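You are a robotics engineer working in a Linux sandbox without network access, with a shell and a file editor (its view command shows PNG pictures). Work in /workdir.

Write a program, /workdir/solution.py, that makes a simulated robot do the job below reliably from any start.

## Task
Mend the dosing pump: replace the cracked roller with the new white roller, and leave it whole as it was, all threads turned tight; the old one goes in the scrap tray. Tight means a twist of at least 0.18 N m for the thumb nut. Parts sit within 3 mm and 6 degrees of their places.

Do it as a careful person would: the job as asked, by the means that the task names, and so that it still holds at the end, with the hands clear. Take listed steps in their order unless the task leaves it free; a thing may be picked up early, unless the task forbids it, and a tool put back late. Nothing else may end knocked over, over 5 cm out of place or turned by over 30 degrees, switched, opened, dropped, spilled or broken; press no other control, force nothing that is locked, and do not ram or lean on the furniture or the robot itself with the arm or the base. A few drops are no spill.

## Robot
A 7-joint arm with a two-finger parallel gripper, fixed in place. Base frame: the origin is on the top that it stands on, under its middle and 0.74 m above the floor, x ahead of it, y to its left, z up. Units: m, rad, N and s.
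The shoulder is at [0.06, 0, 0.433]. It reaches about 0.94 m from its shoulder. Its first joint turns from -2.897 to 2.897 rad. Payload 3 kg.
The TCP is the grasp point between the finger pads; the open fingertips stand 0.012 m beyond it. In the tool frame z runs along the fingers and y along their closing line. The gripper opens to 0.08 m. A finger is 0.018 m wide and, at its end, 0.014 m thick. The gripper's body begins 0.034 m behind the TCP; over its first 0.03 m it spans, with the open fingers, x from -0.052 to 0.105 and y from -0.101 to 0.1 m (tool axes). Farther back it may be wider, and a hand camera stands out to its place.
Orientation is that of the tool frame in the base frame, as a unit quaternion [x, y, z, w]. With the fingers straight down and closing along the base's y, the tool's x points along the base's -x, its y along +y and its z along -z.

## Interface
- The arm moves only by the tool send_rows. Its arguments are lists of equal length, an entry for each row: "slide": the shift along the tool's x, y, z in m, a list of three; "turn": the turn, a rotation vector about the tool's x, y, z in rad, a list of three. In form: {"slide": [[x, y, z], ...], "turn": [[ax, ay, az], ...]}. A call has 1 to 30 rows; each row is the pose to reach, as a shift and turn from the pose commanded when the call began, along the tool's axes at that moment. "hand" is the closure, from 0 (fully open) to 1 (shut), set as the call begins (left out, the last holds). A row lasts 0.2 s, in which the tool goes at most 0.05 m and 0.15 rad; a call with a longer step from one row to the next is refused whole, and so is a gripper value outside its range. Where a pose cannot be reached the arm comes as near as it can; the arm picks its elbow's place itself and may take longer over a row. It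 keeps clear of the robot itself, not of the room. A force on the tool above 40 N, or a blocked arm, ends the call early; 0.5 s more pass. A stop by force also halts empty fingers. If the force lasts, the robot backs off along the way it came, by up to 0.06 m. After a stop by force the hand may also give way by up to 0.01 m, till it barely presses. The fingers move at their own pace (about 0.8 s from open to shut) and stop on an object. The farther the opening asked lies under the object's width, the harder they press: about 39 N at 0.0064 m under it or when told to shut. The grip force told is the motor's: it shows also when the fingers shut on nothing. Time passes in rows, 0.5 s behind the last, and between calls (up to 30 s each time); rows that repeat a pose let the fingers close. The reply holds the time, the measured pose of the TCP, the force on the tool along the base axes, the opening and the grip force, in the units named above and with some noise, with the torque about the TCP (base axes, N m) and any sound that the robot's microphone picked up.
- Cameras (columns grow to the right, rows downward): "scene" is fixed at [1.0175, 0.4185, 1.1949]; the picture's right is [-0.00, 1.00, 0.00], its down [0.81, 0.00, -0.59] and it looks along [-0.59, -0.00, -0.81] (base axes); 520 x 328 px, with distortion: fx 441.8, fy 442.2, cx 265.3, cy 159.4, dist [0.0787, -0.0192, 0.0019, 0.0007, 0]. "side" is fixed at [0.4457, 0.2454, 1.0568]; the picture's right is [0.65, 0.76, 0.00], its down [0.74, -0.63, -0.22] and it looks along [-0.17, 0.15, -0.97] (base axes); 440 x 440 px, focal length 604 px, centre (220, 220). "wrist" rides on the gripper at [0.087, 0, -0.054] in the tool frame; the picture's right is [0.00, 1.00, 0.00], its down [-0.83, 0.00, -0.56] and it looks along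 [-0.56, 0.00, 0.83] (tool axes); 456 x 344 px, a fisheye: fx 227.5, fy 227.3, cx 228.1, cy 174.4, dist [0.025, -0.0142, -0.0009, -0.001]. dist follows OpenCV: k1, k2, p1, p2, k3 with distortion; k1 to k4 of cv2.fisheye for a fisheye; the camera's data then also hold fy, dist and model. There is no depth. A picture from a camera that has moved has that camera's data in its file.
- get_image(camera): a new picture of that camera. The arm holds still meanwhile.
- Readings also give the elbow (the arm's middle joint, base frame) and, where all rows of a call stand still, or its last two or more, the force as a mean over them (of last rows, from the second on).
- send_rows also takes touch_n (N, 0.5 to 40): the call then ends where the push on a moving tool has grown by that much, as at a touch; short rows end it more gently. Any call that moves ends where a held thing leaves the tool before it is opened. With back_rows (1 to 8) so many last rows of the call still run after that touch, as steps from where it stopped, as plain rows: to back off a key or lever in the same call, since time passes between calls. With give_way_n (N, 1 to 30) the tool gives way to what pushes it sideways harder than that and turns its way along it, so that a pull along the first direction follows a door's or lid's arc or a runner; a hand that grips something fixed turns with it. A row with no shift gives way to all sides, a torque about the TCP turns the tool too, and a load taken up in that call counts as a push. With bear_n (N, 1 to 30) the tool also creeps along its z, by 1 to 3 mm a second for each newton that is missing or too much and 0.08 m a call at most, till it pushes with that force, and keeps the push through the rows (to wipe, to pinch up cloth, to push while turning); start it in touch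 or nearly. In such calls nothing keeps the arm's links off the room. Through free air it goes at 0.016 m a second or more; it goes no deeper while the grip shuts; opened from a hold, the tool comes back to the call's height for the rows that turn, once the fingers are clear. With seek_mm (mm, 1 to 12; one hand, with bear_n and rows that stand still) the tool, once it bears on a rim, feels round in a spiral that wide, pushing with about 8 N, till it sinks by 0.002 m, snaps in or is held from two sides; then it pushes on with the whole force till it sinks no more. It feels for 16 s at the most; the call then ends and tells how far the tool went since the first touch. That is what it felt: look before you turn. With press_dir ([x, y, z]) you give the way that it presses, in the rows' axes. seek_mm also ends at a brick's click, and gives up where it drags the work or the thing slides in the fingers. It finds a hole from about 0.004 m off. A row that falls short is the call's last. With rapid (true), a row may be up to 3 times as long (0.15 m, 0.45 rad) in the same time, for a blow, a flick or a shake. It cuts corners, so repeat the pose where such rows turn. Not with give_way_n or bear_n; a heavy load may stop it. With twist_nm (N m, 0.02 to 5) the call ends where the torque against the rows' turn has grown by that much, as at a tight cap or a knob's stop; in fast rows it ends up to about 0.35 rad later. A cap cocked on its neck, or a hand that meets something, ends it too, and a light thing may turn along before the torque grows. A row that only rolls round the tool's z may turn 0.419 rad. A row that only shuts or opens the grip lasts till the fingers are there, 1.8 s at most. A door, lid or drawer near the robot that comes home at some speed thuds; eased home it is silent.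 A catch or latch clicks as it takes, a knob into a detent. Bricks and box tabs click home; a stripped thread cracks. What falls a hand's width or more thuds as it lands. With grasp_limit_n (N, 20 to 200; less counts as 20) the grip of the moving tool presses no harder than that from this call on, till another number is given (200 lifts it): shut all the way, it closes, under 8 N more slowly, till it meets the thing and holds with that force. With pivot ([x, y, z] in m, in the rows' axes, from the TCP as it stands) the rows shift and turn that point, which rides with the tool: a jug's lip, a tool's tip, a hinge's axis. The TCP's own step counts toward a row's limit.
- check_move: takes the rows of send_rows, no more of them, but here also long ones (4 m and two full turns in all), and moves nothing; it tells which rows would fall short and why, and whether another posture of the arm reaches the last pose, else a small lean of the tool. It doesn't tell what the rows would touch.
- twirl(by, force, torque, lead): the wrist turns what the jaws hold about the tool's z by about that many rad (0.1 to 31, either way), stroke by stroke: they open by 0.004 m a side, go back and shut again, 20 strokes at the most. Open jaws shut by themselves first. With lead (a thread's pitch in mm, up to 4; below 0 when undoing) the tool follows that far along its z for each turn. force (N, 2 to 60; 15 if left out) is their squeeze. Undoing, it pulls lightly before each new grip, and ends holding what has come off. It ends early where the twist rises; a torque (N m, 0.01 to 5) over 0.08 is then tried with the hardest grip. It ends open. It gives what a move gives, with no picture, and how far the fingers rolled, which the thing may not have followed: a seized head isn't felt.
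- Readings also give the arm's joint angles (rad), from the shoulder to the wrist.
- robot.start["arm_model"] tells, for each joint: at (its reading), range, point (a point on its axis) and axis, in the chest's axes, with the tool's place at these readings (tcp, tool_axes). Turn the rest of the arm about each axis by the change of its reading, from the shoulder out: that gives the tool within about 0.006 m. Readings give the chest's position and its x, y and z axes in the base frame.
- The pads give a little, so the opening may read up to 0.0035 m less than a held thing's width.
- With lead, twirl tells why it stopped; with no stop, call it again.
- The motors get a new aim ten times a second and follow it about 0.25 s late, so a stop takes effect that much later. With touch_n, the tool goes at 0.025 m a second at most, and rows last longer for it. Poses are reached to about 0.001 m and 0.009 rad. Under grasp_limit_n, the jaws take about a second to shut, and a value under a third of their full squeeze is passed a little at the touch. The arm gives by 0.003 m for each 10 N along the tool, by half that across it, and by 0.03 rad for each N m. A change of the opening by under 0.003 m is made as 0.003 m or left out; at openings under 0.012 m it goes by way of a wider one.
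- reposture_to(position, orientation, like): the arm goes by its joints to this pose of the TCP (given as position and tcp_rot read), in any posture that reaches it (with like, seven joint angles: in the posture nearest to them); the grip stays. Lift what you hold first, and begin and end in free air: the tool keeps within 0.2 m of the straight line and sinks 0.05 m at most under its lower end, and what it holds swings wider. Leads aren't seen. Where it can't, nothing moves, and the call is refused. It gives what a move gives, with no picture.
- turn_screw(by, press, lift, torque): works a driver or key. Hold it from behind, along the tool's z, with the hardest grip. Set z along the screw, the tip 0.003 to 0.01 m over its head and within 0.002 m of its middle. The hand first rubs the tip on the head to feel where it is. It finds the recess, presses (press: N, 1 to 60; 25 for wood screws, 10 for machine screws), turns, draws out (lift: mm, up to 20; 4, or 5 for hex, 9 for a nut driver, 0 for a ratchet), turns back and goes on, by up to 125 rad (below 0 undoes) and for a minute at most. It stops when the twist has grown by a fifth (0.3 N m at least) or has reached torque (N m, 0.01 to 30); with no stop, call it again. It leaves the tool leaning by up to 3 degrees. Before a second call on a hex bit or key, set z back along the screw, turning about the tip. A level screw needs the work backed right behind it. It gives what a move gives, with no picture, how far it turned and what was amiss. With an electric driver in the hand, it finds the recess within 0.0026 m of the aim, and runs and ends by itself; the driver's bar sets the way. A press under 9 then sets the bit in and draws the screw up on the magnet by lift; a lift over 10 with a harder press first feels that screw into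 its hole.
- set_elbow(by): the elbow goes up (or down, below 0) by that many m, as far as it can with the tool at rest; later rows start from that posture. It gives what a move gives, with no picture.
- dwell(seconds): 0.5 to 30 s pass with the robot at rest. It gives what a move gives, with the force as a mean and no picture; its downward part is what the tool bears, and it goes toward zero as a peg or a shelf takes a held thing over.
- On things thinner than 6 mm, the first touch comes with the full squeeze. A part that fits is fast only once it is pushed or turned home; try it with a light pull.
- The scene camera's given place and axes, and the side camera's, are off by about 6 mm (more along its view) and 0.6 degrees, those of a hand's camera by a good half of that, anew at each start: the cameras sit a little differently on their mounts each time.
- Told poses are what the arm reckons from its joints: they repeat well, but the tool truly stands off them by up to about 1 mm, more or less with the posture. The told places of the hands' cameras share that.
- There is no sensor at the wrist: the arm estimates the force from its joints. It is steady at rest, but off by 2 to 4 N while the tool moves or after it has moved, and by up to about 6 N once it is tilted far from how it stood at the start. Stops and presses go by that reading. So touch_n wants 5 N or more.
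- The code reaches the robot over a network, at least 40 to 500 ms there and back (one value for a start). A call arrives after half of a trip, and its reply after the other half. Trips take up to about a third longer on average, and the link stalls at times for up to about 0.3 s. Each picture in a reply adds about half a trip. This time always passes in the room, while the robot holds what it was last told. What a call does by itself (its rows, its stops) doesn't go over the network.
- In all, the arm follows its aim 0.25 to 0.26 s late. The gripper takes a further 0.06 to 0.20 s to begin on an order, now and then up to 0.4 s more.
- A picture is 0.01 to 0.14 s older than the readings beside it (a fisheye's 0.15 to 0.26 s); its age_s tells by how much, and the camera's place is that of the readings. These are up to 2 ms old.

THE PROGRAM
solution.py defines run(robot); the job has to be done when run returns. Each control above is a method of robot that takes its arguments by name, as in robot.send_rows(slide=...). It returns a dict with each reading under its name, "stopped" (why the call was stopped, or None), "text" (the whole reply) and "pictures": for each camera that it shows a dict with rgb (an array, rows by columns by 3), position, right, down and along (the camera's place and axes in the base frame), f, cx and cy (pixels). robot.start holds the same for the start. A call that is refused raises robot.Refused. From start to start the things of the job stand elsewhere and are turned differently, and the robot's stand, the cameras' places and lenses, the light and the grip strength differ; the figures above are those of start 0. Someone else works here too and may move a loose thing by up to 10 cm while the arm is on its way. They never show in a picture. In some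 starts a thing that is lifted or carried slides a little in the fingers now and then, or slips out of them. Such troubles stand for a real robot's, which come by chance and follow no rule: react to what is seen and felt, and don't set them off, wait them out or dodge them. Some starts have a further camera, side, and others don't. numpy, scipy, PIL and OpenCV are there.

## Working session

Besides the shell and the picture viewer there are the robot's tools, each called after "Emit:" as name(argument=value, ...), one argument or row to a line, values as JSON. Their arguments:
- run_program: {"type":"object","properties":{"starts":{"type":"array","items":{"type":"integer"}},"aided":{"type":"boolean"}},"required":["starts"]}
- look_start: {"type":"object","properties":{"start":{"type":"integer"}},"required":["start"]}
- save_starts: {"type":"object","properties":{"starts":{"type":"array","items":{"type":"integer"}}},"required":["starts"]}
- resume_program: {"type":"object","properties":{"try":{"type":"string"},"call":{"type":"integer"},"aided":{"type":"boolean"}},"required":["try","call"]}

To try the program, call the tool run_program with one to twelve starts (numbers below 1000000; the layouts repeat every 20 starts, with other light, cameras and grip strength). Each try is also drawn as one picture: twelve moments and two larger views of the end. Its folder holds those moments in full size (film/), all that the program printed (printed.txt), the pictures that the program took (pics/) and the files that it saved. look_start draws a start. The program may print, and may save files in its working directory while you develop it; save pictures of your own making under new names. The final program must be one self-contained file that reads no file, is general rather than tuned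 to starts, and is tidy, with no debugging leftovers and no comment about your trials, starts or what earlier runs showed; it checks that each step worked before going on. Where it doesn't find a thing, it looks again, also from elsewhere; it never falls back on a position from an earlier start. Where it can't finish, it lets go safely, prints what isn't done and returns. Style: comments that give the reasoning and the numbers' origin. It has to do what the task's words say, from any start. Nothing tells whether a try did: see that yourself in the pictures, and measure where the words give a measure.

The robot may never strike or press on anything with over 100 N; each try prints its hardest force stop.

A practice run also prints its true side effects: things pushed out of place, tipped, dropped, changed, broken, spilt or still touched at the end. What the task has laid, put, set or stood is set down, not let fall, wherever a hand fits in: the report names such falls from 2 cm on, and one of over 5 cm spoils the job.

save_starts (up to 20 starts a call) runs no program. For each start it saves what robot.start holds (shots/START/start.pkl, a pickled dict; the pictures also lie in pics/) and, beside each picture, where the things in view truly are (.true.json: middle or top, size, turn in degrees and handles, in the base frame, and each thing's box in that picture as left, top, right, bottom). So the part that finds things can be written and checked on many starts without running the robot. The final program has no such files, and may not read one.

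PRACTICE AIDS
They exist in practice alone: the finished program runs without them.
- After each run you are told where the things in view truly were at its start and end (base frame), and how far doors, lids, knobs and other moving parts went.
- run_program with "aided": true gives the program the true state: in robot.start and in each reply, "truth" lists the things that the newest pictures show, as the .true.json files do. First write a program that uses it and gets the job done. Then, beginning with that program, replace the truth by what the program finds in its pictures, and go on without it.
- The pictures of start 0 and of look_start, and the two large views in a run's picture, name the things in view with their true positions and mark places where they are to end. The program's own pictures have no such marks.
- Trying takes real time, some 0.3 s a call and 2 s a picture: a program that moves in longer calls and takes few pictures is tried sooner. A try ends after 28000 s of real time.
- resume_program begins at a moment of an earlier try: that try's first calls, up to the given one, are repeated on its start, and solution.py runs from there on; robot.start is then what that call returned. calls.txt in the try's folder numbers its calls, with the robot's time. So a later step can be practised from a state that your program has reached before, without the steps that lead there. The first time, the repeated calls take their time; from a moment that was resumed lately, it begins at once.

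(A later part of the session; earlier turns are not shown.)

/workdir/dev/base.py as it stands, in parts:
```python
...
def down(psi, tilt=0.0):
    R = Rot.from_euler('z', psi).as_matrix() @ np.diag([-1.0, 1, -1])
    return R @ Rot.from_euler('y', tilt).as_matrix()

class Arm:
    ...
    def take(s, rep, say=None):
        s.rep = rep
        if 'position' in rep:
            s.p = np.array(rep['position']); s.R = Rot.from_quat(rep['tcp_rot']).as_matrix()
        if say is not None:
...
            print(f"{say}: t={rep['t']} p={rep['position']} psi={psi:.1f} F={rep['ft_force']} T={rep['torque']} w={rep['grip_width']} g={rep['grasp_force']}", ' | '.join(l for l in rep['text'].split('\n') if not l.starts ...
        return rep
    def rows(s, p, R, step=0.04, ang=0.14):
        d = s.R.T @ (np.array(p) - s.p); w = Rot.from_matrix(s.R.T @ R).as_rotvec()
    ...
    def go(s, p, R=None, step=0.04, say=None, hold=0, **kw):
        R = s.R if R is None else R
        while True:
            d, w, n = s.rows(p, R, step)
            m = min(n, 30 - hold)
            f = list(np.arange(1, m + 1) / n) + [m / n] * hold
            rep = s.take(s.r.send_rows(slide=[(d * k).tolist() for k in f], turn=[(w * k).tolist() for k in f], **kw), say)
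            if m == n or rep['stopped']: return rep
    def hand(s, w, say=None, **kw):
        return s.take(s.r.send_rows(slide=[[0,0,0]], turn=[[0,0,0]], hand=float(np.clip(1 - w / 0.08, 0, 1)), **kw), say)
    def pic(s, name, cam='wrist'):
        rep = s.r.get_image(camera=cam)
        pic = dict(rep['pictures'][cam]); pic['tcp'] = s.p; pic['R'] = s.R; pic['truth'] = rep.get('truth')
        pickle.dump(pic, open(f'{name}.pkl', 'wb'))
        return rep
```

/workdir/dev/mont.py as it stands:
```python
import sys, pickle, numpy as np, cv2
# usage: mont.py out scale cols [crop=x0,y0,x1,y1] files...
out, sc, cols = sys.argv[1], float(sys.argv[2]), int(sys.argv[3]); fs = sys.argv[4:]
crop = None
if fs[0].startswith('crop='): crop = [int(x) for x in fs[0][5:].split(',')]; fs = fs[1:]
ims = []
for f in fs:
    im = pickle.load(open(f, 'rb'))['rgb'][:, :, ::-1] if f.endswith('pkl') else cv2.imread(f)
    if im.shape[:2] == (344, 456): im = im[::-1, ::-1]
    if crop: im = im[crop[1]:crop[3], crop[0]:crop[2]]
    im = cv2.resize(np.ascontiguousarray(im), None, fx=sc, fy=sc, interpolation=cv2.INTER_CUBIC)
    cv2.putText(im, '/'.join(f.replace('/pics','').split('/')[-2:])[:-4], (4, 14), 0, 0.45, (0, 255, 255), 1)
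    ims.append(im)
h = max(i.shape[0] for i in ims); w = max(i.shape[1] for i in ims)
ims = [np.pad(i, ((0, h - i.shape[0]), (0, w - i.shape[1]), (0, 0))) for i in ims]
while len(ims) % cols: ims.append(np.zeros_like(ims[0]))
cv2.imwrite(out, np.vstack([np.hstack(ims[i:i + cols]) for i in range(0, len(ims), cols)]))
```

View /workdir/v/m1.png

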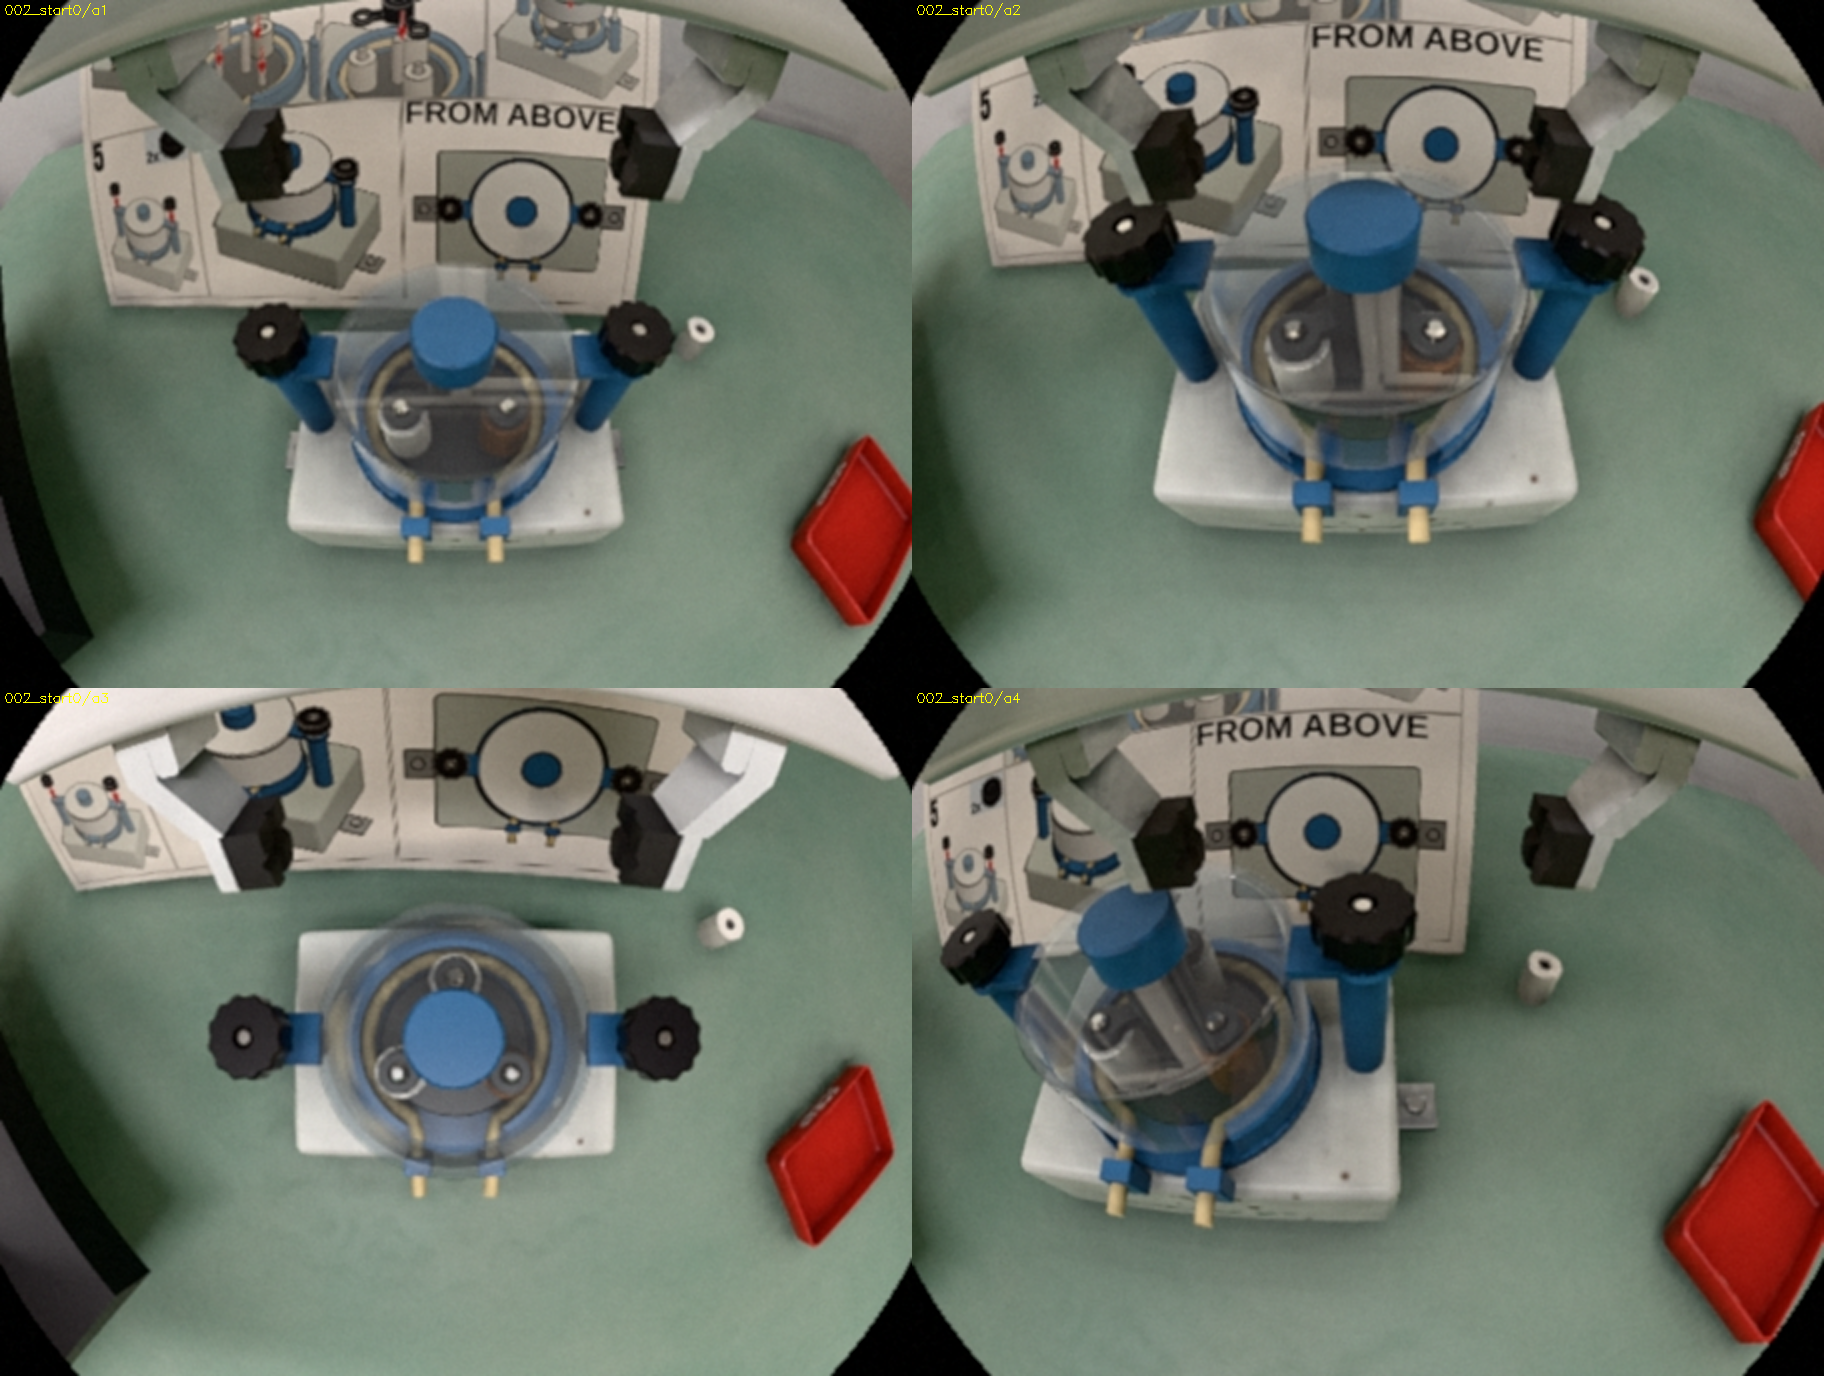

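View /workdir/v/m2.png

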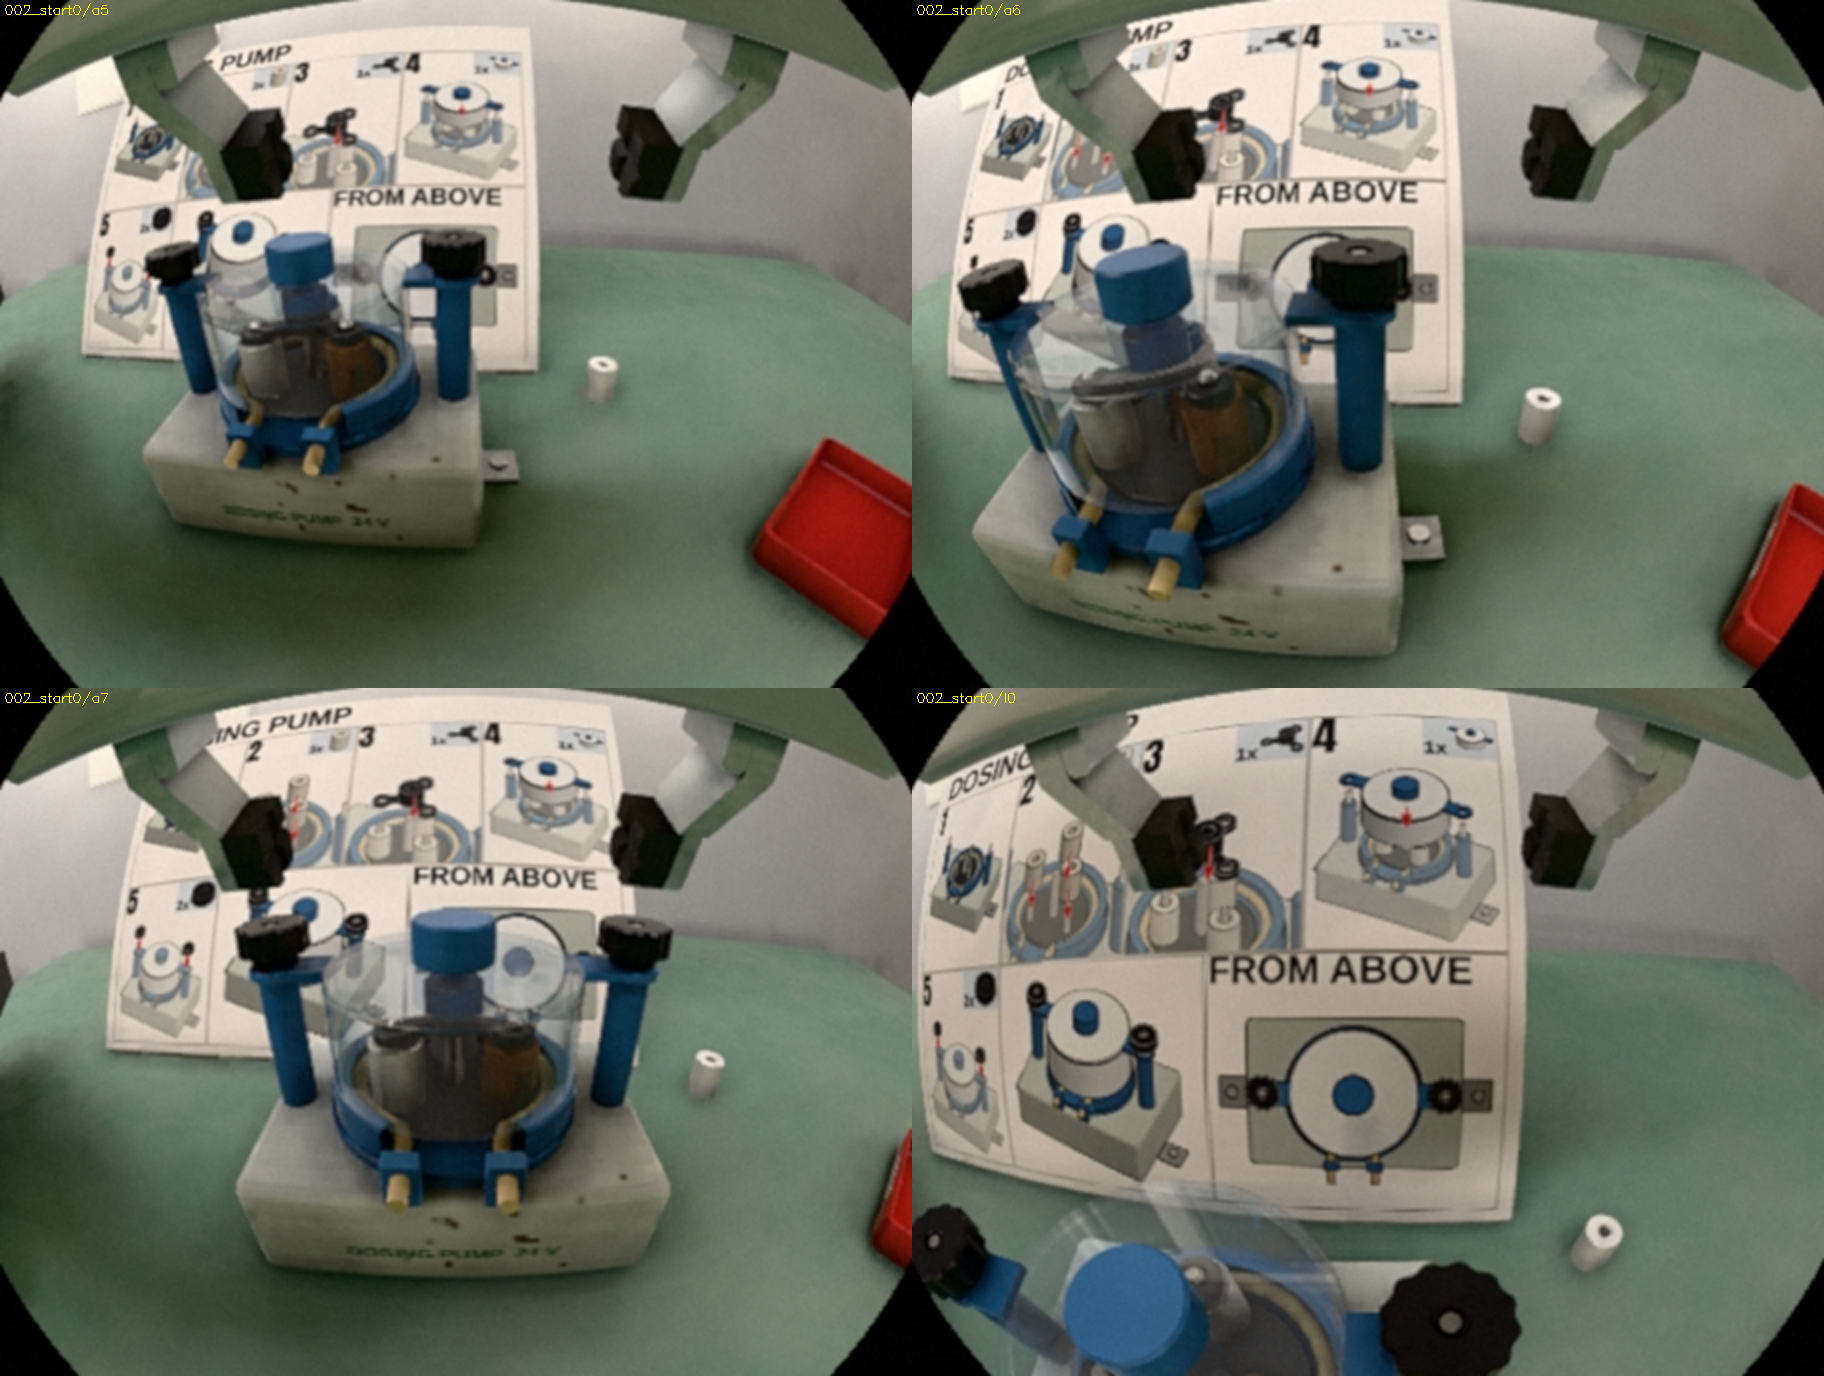

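View /workdir/v/m3.png

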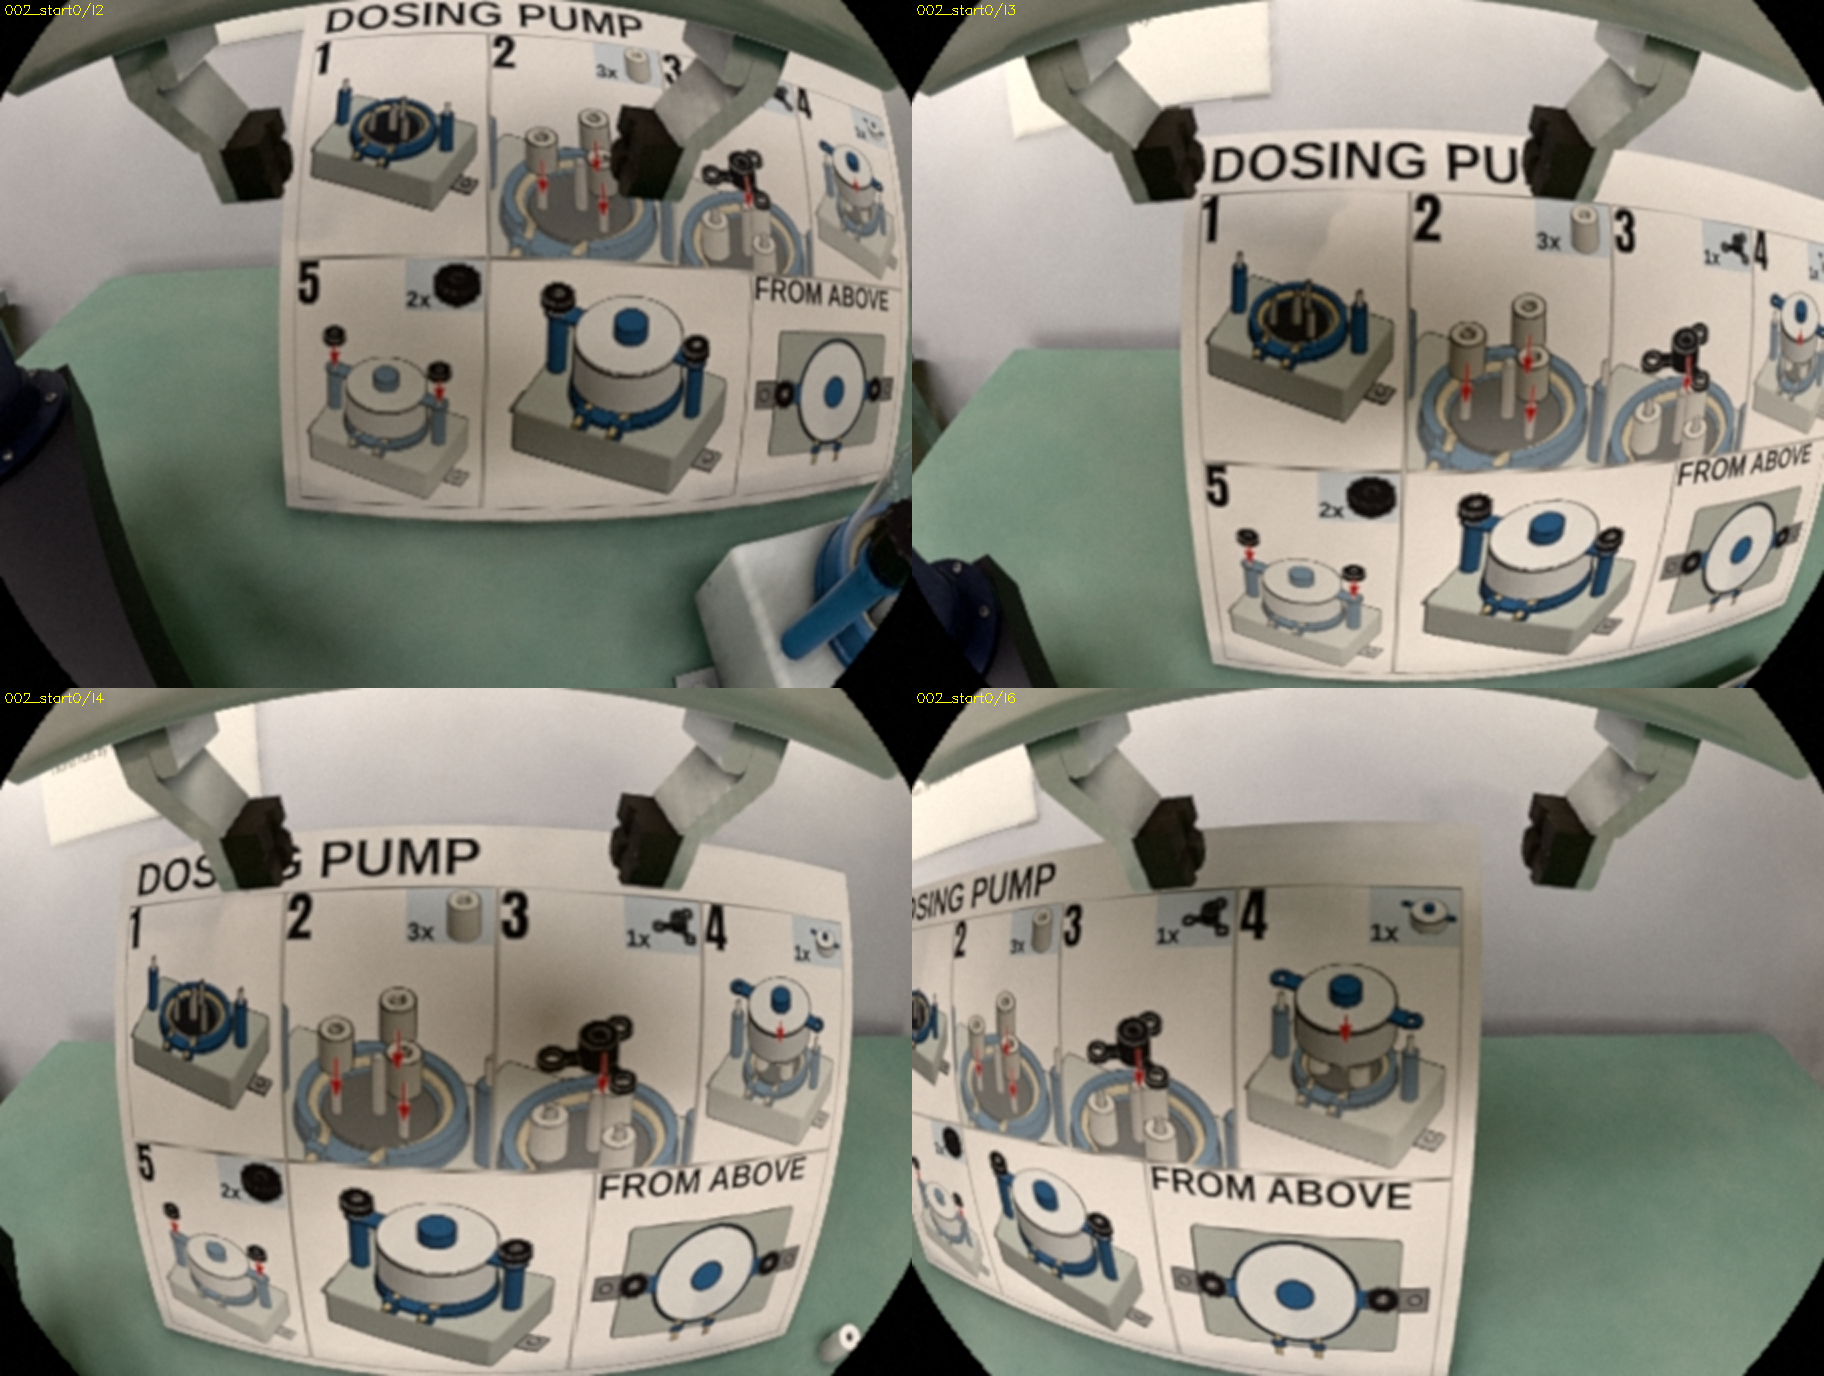

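```bash
cd /workdir; ls . dev runs; python - <<'EOF'
import re
s=open('dev/base.py').read()
old=s[s.index("        if say is not None:"):s.index("        return rep\n    def rows")]
new='''        if say is not None:
            skip = ('chest', 'elbow', 'joint', 't:', 'position', 'tcp_rot', 'ft_force', 'torque:', 'grip_width', 'grasp_force')
            psi = np.degrees(np.arctan2(-s.R[1, 0], -s.R[0, 0]))
            print(f"{say}: t={rep['t']} p={rep['position']} psi={psi:.1f} F={rep['ft_force']} T={rep['torque']} w={rep['grip_width']} g={rep['grasp_force']}", ' | '.join(l for l in rep['text'].split('\\n') if not l.startswith(skip)))
'''
s=s.replace(old,new)
open('dev/base.py','w').write(s)
EOF
cat dev/base.py > solution.py; cat >> solution.py <<'EOF'

def run(robot):
    a = Arm(robot)
    C = np.array([0.17324, 0.42073, 0]); yaw = np.radians(45)
    u = np.array([np.cos(yaw), np.sin(yaw), 0]); v = np.array([-u[1], u[0], 0]); z = np.array([0, 0, 1.])
    psi = yaw + np.pi / 2; D = down(psi)
    a.go(C - 0.05 * v + 0.33 * z, D)
    a.go(C - 0.15 * v + 0.2 * z, D)
    for w in (0.08, 0.06, 0.04, 0.026, 0.018, 0.0):
        a.hand(w, say='hand'); a.pic(f'f{int(w*1000)}')
    a.hand(0.04)
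    N = C + 0.066 * u
    a.go(N + 0.16 * z, D); a.go(N + 0.16 * z, D, say='over'); a.pic('n0')
    a.go(N + 0.128 * z, D, touch_n=8, say='down'); a.go(N + 0.128 * z, D, say='down'); a.pic('n1')
    r = a.take(robot.twirl(by=-3.0, force=30, torque=1.0, lead=-1.0), 'twirl'); a.pic('n2')
    print({k: v for k, v in r.items() if k not in ('pictures', 'truth')})
    r = a.take(robot.twirl(by=-6.28, force=20, lead=-1.0), 'twirl'); r = a.pic('n3')
    print([t for t in r['truth'] if t['name'] == 'thumb nut'])
    r = a.take(robot.twirl(by=-31, force=20, lead=-1.0), 'twirl'); 
    print({k: v for k, v in r.items() if k not in ('pictures', 'truth')})
    r = a.pic('n4')
    print([t for t in r['truth'] if t['name'] == 'thumb nut'])
EOF
```

```text
.:
dev
pics
runs
shots
solution.py
start0
v

dev:
base.py
mont.py

runs:
002_start0
```

Emit:
run_program(
  starts=[0],
  aided=true,
)

```text
start 0: the program ran to its end; ended at 143 s after 27 calls; force stops 0; side effects: none; picture: runs/003_start0/film.png
truly, at the start (base frame, m): white roller middle [0.156, 0.438, 0.073], turned 45.0 degrees; white roller middle [0.167, 0.398, 0.073], turned 45.0 degrees; white roller middle [0.24, 0.587, 0.013], turned 134.0 degrees; roller spider middle [0.169, 0.425, 0.095], turned 45.0 degrees; pump cover middle [0.173, 0.421, 0.098], turned 45.0 degrees; thumb nut middle [0.127, 0.374, 0.119], turned 45.0 degrees; thumb nut middle [0.22, 0.467, 0.119], turned 45.0 degrees; cracked roller middle [0.197, 0.427, 0.073], turned 45.0 degrees; scrap tray top [0.427, 0.557, 0.004], turned -102.0 degrees
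truly, at the end (base frame, m): white roller middle [0.156, 0.438, 0.073], turned 45.0 degrees; white roller middle [0.167, 0.398, 0.073], turned 45.0 degrees; white roller middle [0.24, 0.587, 0.013], turned 134.0 degrees; roller spider middle [0.169, 0.425, 0.095], turned 45.0 degrees; pump cover middle [0.173, 0.421, 0.098], turned 45.0 degrees; thumb nut middle [0.127, 0.374, 0.119], turned 45.0 degrees; thumb nut middle [0.22, 0.467, 0.123], turned -38.0 degrees; cracked roller middle [0.197, 0.427, 0.073], turned 45.0 degrees; scrap tray top [0.427, 0.557, 0.004], turned -102.0 degrees; pump leaflet middle [-0.027, 0.507, 0.133], turned 43.0 degrees; scrap tray middle [0.427, 0.557, 0.011], turned -102.0 degrees
st position: [-0.0, -0.0001, 0.4331]\nchest axes: [[1.0, 0.0, 0.0], [0.0, 1.0, 0.0], [0.0, 0.0, 1.0]]\nfingers rolled: -3.002\nstrokes: 3', 't': 41.5, 'position': [0.2199, 0.4673, 0.1285], 'tcp_rot': [0.998, 0.063, 0.002, 0.0], 'ft_force': [0.9, 0.6, -1.0], 'mean force': [0.86, 0.47, -0.93], 'torque': [0.14, 0.11, 0.01], 'grip_width': 0.042, 'grasp_force': 0.1, 'joint angles': [0.833, 0.501, 0.335, 2.36, -0.501, 0.34, -1.663], 'elbow': [0.1881, 0.181, 0.673], 'chest position': [-0.0, -0.0001, 0.4331], 'chest axes': [[1.0, 0.0, 0.0], [0.0, 1.0, 0.0], [0.0, 0.0, 1.0]], 'fingers rolled': -3.002, 'strokes': 3}
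twirl: t=78.0 p=[0.2193, 0.4674, 0.1291] psi=-172.5 F=[1.7, -0.5, -0.6] T=[0.04, 0.25, -0.08] w=0.0409 g=0.0 mean force: [1.78, -0.47, -0.58] | fingers rolled: -6.283 | strokes: 4
[{'name': 'thumb nut', 'centre': [0.127, 0.374, 0.119], 'size': [0.027, 0.027, 0.016], 'yaw': 45.0, 'tilt': 0, 'foot_top_z': [0.111, 0.127]}, {'name': 'thumb nut', 'centre': [0.22, 0.467, 0.12], 'size': [0.027, 0.027, 0.016], 'yaw': -159.0, 'tilt': 0, 'foot_top_z': [0.112, 0.128]}]
twirl: t=143.1 p=[0.2196, 0.4674, 0.1322] psi=-52.6 F=[1.0, -0.9, -1.1] T=[0.05, 0.2, -0.03] w=0.0409 g=0.0 mean force: [1.02, -0.86, -1.02] | fingers rolled: -14.661 | strokes: 6
{'stopped': None, 'text': 't: 143.1\nposition: [0.2196, 0.4674, 0.1322]\ntcp_rot: [0.443, 0.896, 0.003, 0.0]\nft_force: [1.0, -0.9, -1.1]\nmean force: [1.02, -0.86, -1.02]\ntorque: [0.05, 0.2, -0.03]\ngrip_width: 0.0409\ngrasp_force: 0.0\njoint angles: [0.218, 0.773, 0.906, 2.29, -1.145, 0.646, -3.358]\nelbow: [0.297, 0.119, 0.6229]\nchest position: [-0.0, -0.0001, 0.4331]\nchest axes: [[1.0, 0.0, 0.0], [0.0, 1.0, 0.0], [0.0, 0.0, 1.0]]\nfingers rolled: -14.661\nstrokes: 6', 't': 143.1, 'position': [0.2196, 0.4674, 0.1322], 'tcp_rot': [0.443, 0.896, 0.003, 0.0], 'ft_force': [1.0, -0.9, -1.1], 'mean force': [1.02, -0.86, -1.02], 'torque': [0.05, 0.2, -0.03], 'grip_width': 0.0409, 'grasp_force': 0.0, 'joint angles': [0.218, 0.773, 0.906, 2.29, -1.145, 0.646, -3.358], 'elbow': [0.297, 0.119, 0.6229], 'chest position': [-0.0, -0.0001, 0.4331], 'chest axes': [[1.0, 0.0, 0.0], [0.0, 1.0, 0.0], [0.0, 0.0, 1.0]], 'fingers rolled': -14.661, 'strokes': 6}
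[{'name': 'thumb nut', 'centre': [0.127, 0.374, 0.119], 'size': [0.027, 0.027, 0.016], 'yaw': 45.0, 'tilt': 0, 'foot_top_z': [0.111, 0.127]}, {'name': 'thumb nut', 'centre': [0.22, 0.467, 0.123], 'size': [0.027, 0.027, 0.016], 'yaw': -38.0, 'tilt': 0, 'foot_top_z': [0.115, 0.131]}]
```

```bash
cd /workdir; R=runs/003_start0; cut -c1-330 $R/printed.txt | head -12; python dev/mont.py v/m1.png 1.3 3 $R/f{60,40,26,18,0}.pkl $R/n{0,1,2,4}.pkl
```

```text
hand: t=6.4 p=[0.2791, 0.3143, 0.1998] psi=134.9 F=[0.4, 0.1, -0.4] T=[-0.11, 0.02, 0.01] w=0.0801 g=0.0 mean force: [0.4, 0.12, -0.51]
hand: t=7.6 p=[0.2791, 0.3143, 0.1998] psi=134.9 F=[0.5, 0.1, -0.5] T=[-0.12, 0.03, 0.01] w=0.0598 g=0.1 mean force: [0.41, 0.13, -0.52]
hand: t=8.9 p=[0.2791, 0.3143, 0.1998] psi=134.9 F=[0.5, 0.1, -0.6] T=[-0.11, 0.03, 0.02] w=0.0399 g=0.0 mean force: [0.42, 0.12, -0.53]
hand: t=10.1 p=[0.2791, 0.3143, 0.1998] psi=134.9 F=[0.4, 0.2, -0.4] T=[-0.12, 0.02, 0.01] w=0.0259 g=0.0 mean force: [0.41, 0.1, -0.54]
hand: t=11.3 p=[0.2791, 0.3143, 0.1998] psi=134.9 F=[0.5, 0.1, -0.6] T=[-0.11, 0.03, 0.01] w=0.0178 g=0.0 mean force: [0.43, 0.09, -0.54]
hand: t=12.6 p=[0.2791, 0.3143, 0.1997] psi=134.9 F=[0.4, 0.1, -0.4] T=[-0.11, 0.02, 0.01] w=0.0 g=29.8 mean force: [0.44, 0.1, -0.52]
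over: t=16.4 p=[0.2198, 0.4676, 0.1606] psi=135.0 F=[1.8, -0.8, -1.5] T=[0.14, 0.16, -0.01] w=0.0399 g=0.0 
down: t=18.4 p=[0.2193, 0.467, 0.1278] psi=135.0 F=[1.6, -0.4, 0.5] T=[0.05, 0.16, 0.08] w=0.0399 g=0.0 
down: t=19.2 p=[0.2206, 0.4679, 0.128] psi=135.0 F=[1.4, -0.8, 0.4] T=[0.15, 0.09, -0.05] w=0.0399 g=0.2 
twirl: t=41.5 p=[0.2199, 0.4673, 0.1285] psi=-172.8 F=[0.9, 0.6, -1.0] T=[0.14, 0.11, 0.01] w=0.042 g=0.1 mean force: [0.86, 0.47, -0.93] | fingers rolled: -3.002 | strokes: 3
{'stopped': None, 'text': 't: 41.5\nposition: [0.2199, 0.4673, 0.1285]\ntcp_rot: [0.998, 0.063, 0.002, 0.0]\nft_force: [0.9, 0.6, -1.0]\nmean force: [0.86, 0.47, -0.93]\ntorque: [0.14, 0.11, 0.01]\ngrip_width: 0.042\ngrasp_force: 0.1\njoint angles: [0.833, 0.501, 0.335, 2.36, -0.501, 0.34, -1.663]\nelbow: [0.1881, 0.181, 0.673]\
twirl: t=78.0 p=[0.2193, 0.4674, 0.1291] psi=-172.5 F=[1.7, -0.5, -0.6] T=[0.04, 0.25, -0.08] w=0.0409 g=0.0 mean force: [1.78, -0.47, -0.58] | fingers rolled: -6.283 | strokes: 4
```

View /workdir/v/m1.png

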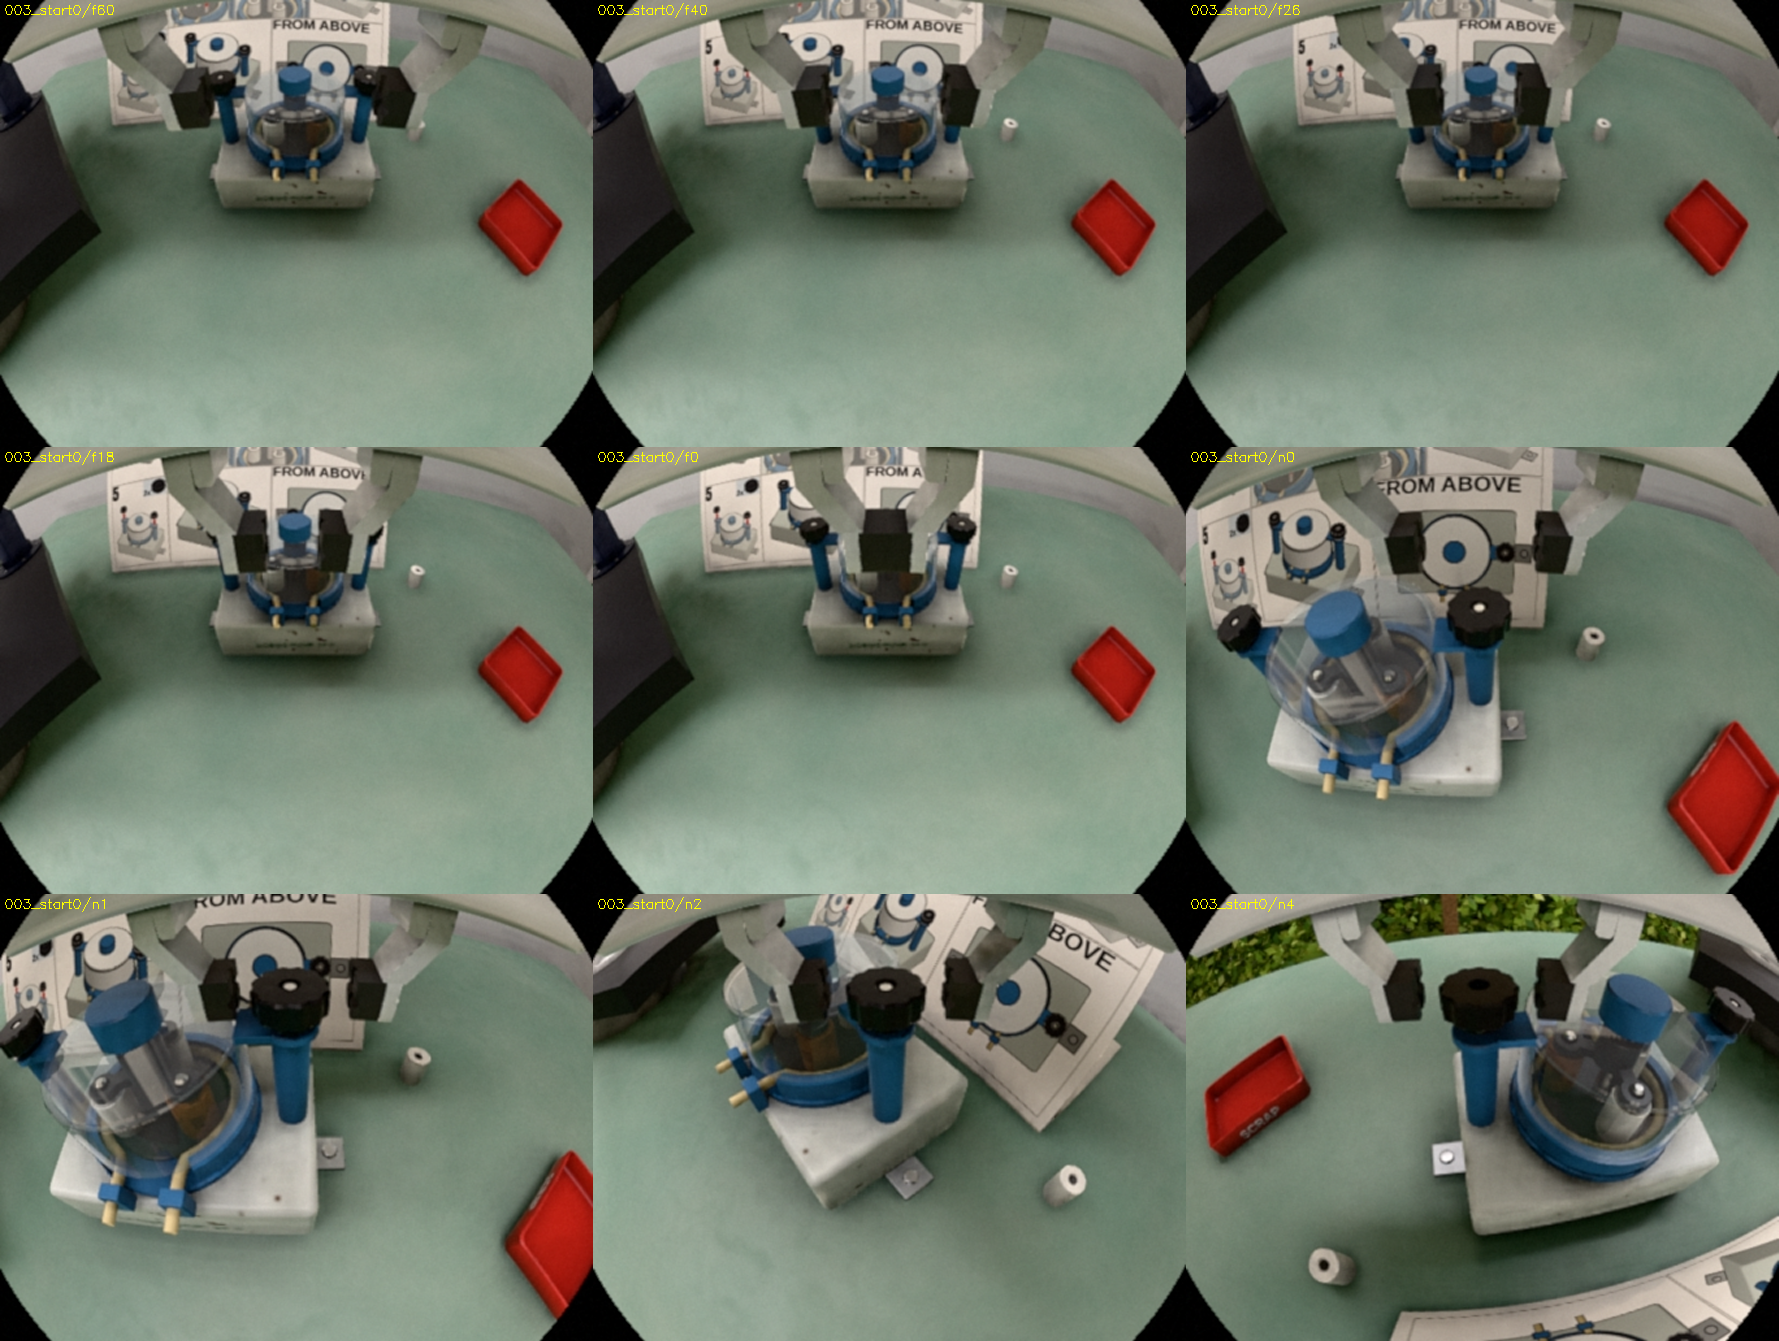

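```bash
cd /workdir; cat > dev/base.py <<'EOF'
import numpy as np, cv2, pickle
from scipy.spatial.transform import Rotation as Rot
np.set_printoptions(precision=2, suppress=True, linewidth=200)
Z = np.array([0, 0, 1.])
def down(psi, tilt=0.0):
    R = Rot.from_euler('z', psi).as_matrix() @ np.diag([-1.0, 1, -1])
    return R @ Rot.from_euler('y', tilt).as_matrix()

class Arm:
    def __init__(s, robot):
        s.r = robot; s.n = 0
        s.take(robot.start); s.sync()
    def sync(s): s.cp, s.cR = s.p.copy(), s.R.copy()
    def take(s, rep, say=None):
        s.rep = rep
        if 'position' in rep:
            s.p = np.array(rep['position']); s.R = Rot.from_quat(rep['tcp_rot']).as_matrix()
        if say is not None:
            skip = ('chest', 'elbow', 'joint', 't:', 'position', 'tcp_rot', 'ft_force', 'torque:', 'grip_width', 'grasp_force', 'mean')
            psi = np.degrees(np.arctan2(-s.R[1, 0], -s.R[0, 0]))
            print(f"{say}: t={rep['t']} z={s.p[2]} e={(s.p-s.cp)*1000} er={Rot.from_matrix(s.R@s.cR.T).as_rotvec().round(3)*1000} psi={psi:.1f} F={rep['ft_force']} T={rep['torque']} w={rep['grip_width']} g={rep['grasp_force']}", ' | '.join(l for l in rep['text'].split('\n') if not l.startswith(skip)))
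        return rep
    def path(s, poses, say=None, **kw):
        rep = s.r.send_rows(slide=[(s.cR.T @ (p - s.cp)).tolist() for p, R in poses], turn=[Rot.from_matrix(s.cR.T @ R).as_rotvec().tolist() for p, R in poses], **kw)
        s.cp, s.cR = np.array(poses[-1][0]), poses[-1][1]
        s.take(rep, say)
        if rep['stopped']: s.sync()
        return rep
    def go(s, p, R=None, step=0.04, ang=0.14, say=None, hold=0, **kw):
        R = s.cR if R is None else R
        while True:
            d = np.array(p) - s.cp; w = Rot.from_matrix(s.cR.T @ R).as_rotvec()
            n = int(max(1, np.ceil(np.linalg.norm(d) / step), np.ceil(np.linalg.norm(w) / ang)))
            m = min(n, 30 - hold)
            f = list(np.arange(1, m + 1) / n) + [m / n] * hold
            rep = s.path([(s.cp + d * k, s.cR @ Rot.from_rotvec(w * k).as_matrix()) for k in f], say, **kw)
            if m == n or rep['stopped']: return rep
    def hand(s, w, say=None, **kw):
        return s.path([(s.cp, s.cR)], say, hand=float(np.clip(1 - w / 0.08, 0, 1)), **kw)
    def pic(s, name, cam='wrist', show=None):
        rep = s.r.get_image(camera=cam)
        pic = dict(rep['pictures'][cam]); pic['tcp'] = s.p; pic['R'] = s.R; pic['truth'] = rep.get('truth'); pic['w'] = s.rep['grip_width']
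        pickle.dump(pic, open(f'{name}.pkl', 'wb'))
        if show: print('   truth', [(t['centre'], t['yaw'], t['tilt']) for t in rep['truth'] if t['name'] == show])
        return rep
EOF
cat dev/base.py > solution.py; cat >> solution.py <<'EOF'

def run(robot):
    a = Arm(robot)
    C = np.array([0.17324, 0.42073, 0]); yaw = np.radians(45)
    u = np.array([np.cos(yaw), np.sin(yaw), 0]); v = np.array([-u[1], u[0], 0]); z = Z
    psi = yaw + np.pi / 2; D = down(psi)
    a.go(C - 0.05 * v + 0.33 * z, D, say='a')
    N = C + 0.066 * u
    a.go(N + 0.16 * z, D, say='b', hand=0.5)
    for d in (0.2, 0.2, 0.2, 0.2, -0.2, -0.2, -0.2, -0.2, 0, 0, 1, -1, 3, -3):
        a.go(a.cp + [d / 1000, 0, 0], say=f'dx {d}')
    for d in (-1, -1, -5, 5, -10, 10):
        a.go(a.cp + [0, 0, d / 1000], step=0.002, say=f'dz {d}')
    for k, sg in enumerate((1, -1)):
        N = C + sg * 0.066 * u
        a.go(N + 0.16 * z, D, hand=0.5)
        h = 0.1265
        a.go(N + h * z, D, touch_n=8, say='down')
        for i in range(22):
            a.go(N + h * z, down(psi - 1.3), ang=0.4)
            a.hand(0, say='shut' if k == 0 and i < 3 else None)
            if i == 0:
                for j in range(4): a.go(N + h * z, down(psi - 1.3 + 0.03 * (j + 1)), say='crack')
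            h += 2.6 / 6.283 * 0.001
            a.go(N + h * z, down(psi + 1.3), ang=0.3, say='turn' if k == 0 and i < 3 else None)
            if i > 6:
                r = a.go(N + (h + 0.003) * z, step=0.001, say=f'pull {i}')
                if r['ft_force'][2] > -4: break
                a.go(N + h * z)
            a.hand(0.036)
        a.pic(f'off{k}', show='thumb nut')
        a.go(N + 0.16 * z, step=0.005, touch_n=8, say='lift')
        a.go(N + 0.16 * z, D, ang=0.3); a.pic(f'lift{k}', show='thumb nut')
        P = C - 0.13 * v + (0.05 if k == 0 else 0.0) * u
        a.go(P + 0.16 * z); a.go(P + 0.03 * z); a.go(P + 0.01 * z, step=0.002, touch_n=5, say='set')
        a.hand(0.04, say='open'); a.go(P + 0.06 * z); a.pic(f'set{k}', show='thumb nut'); a.go(P + 0.16 * z)
    a.go(C + 0.16 * z, D, hand=0); a.pic('c0')
EOF
```

```text
(no output)
```

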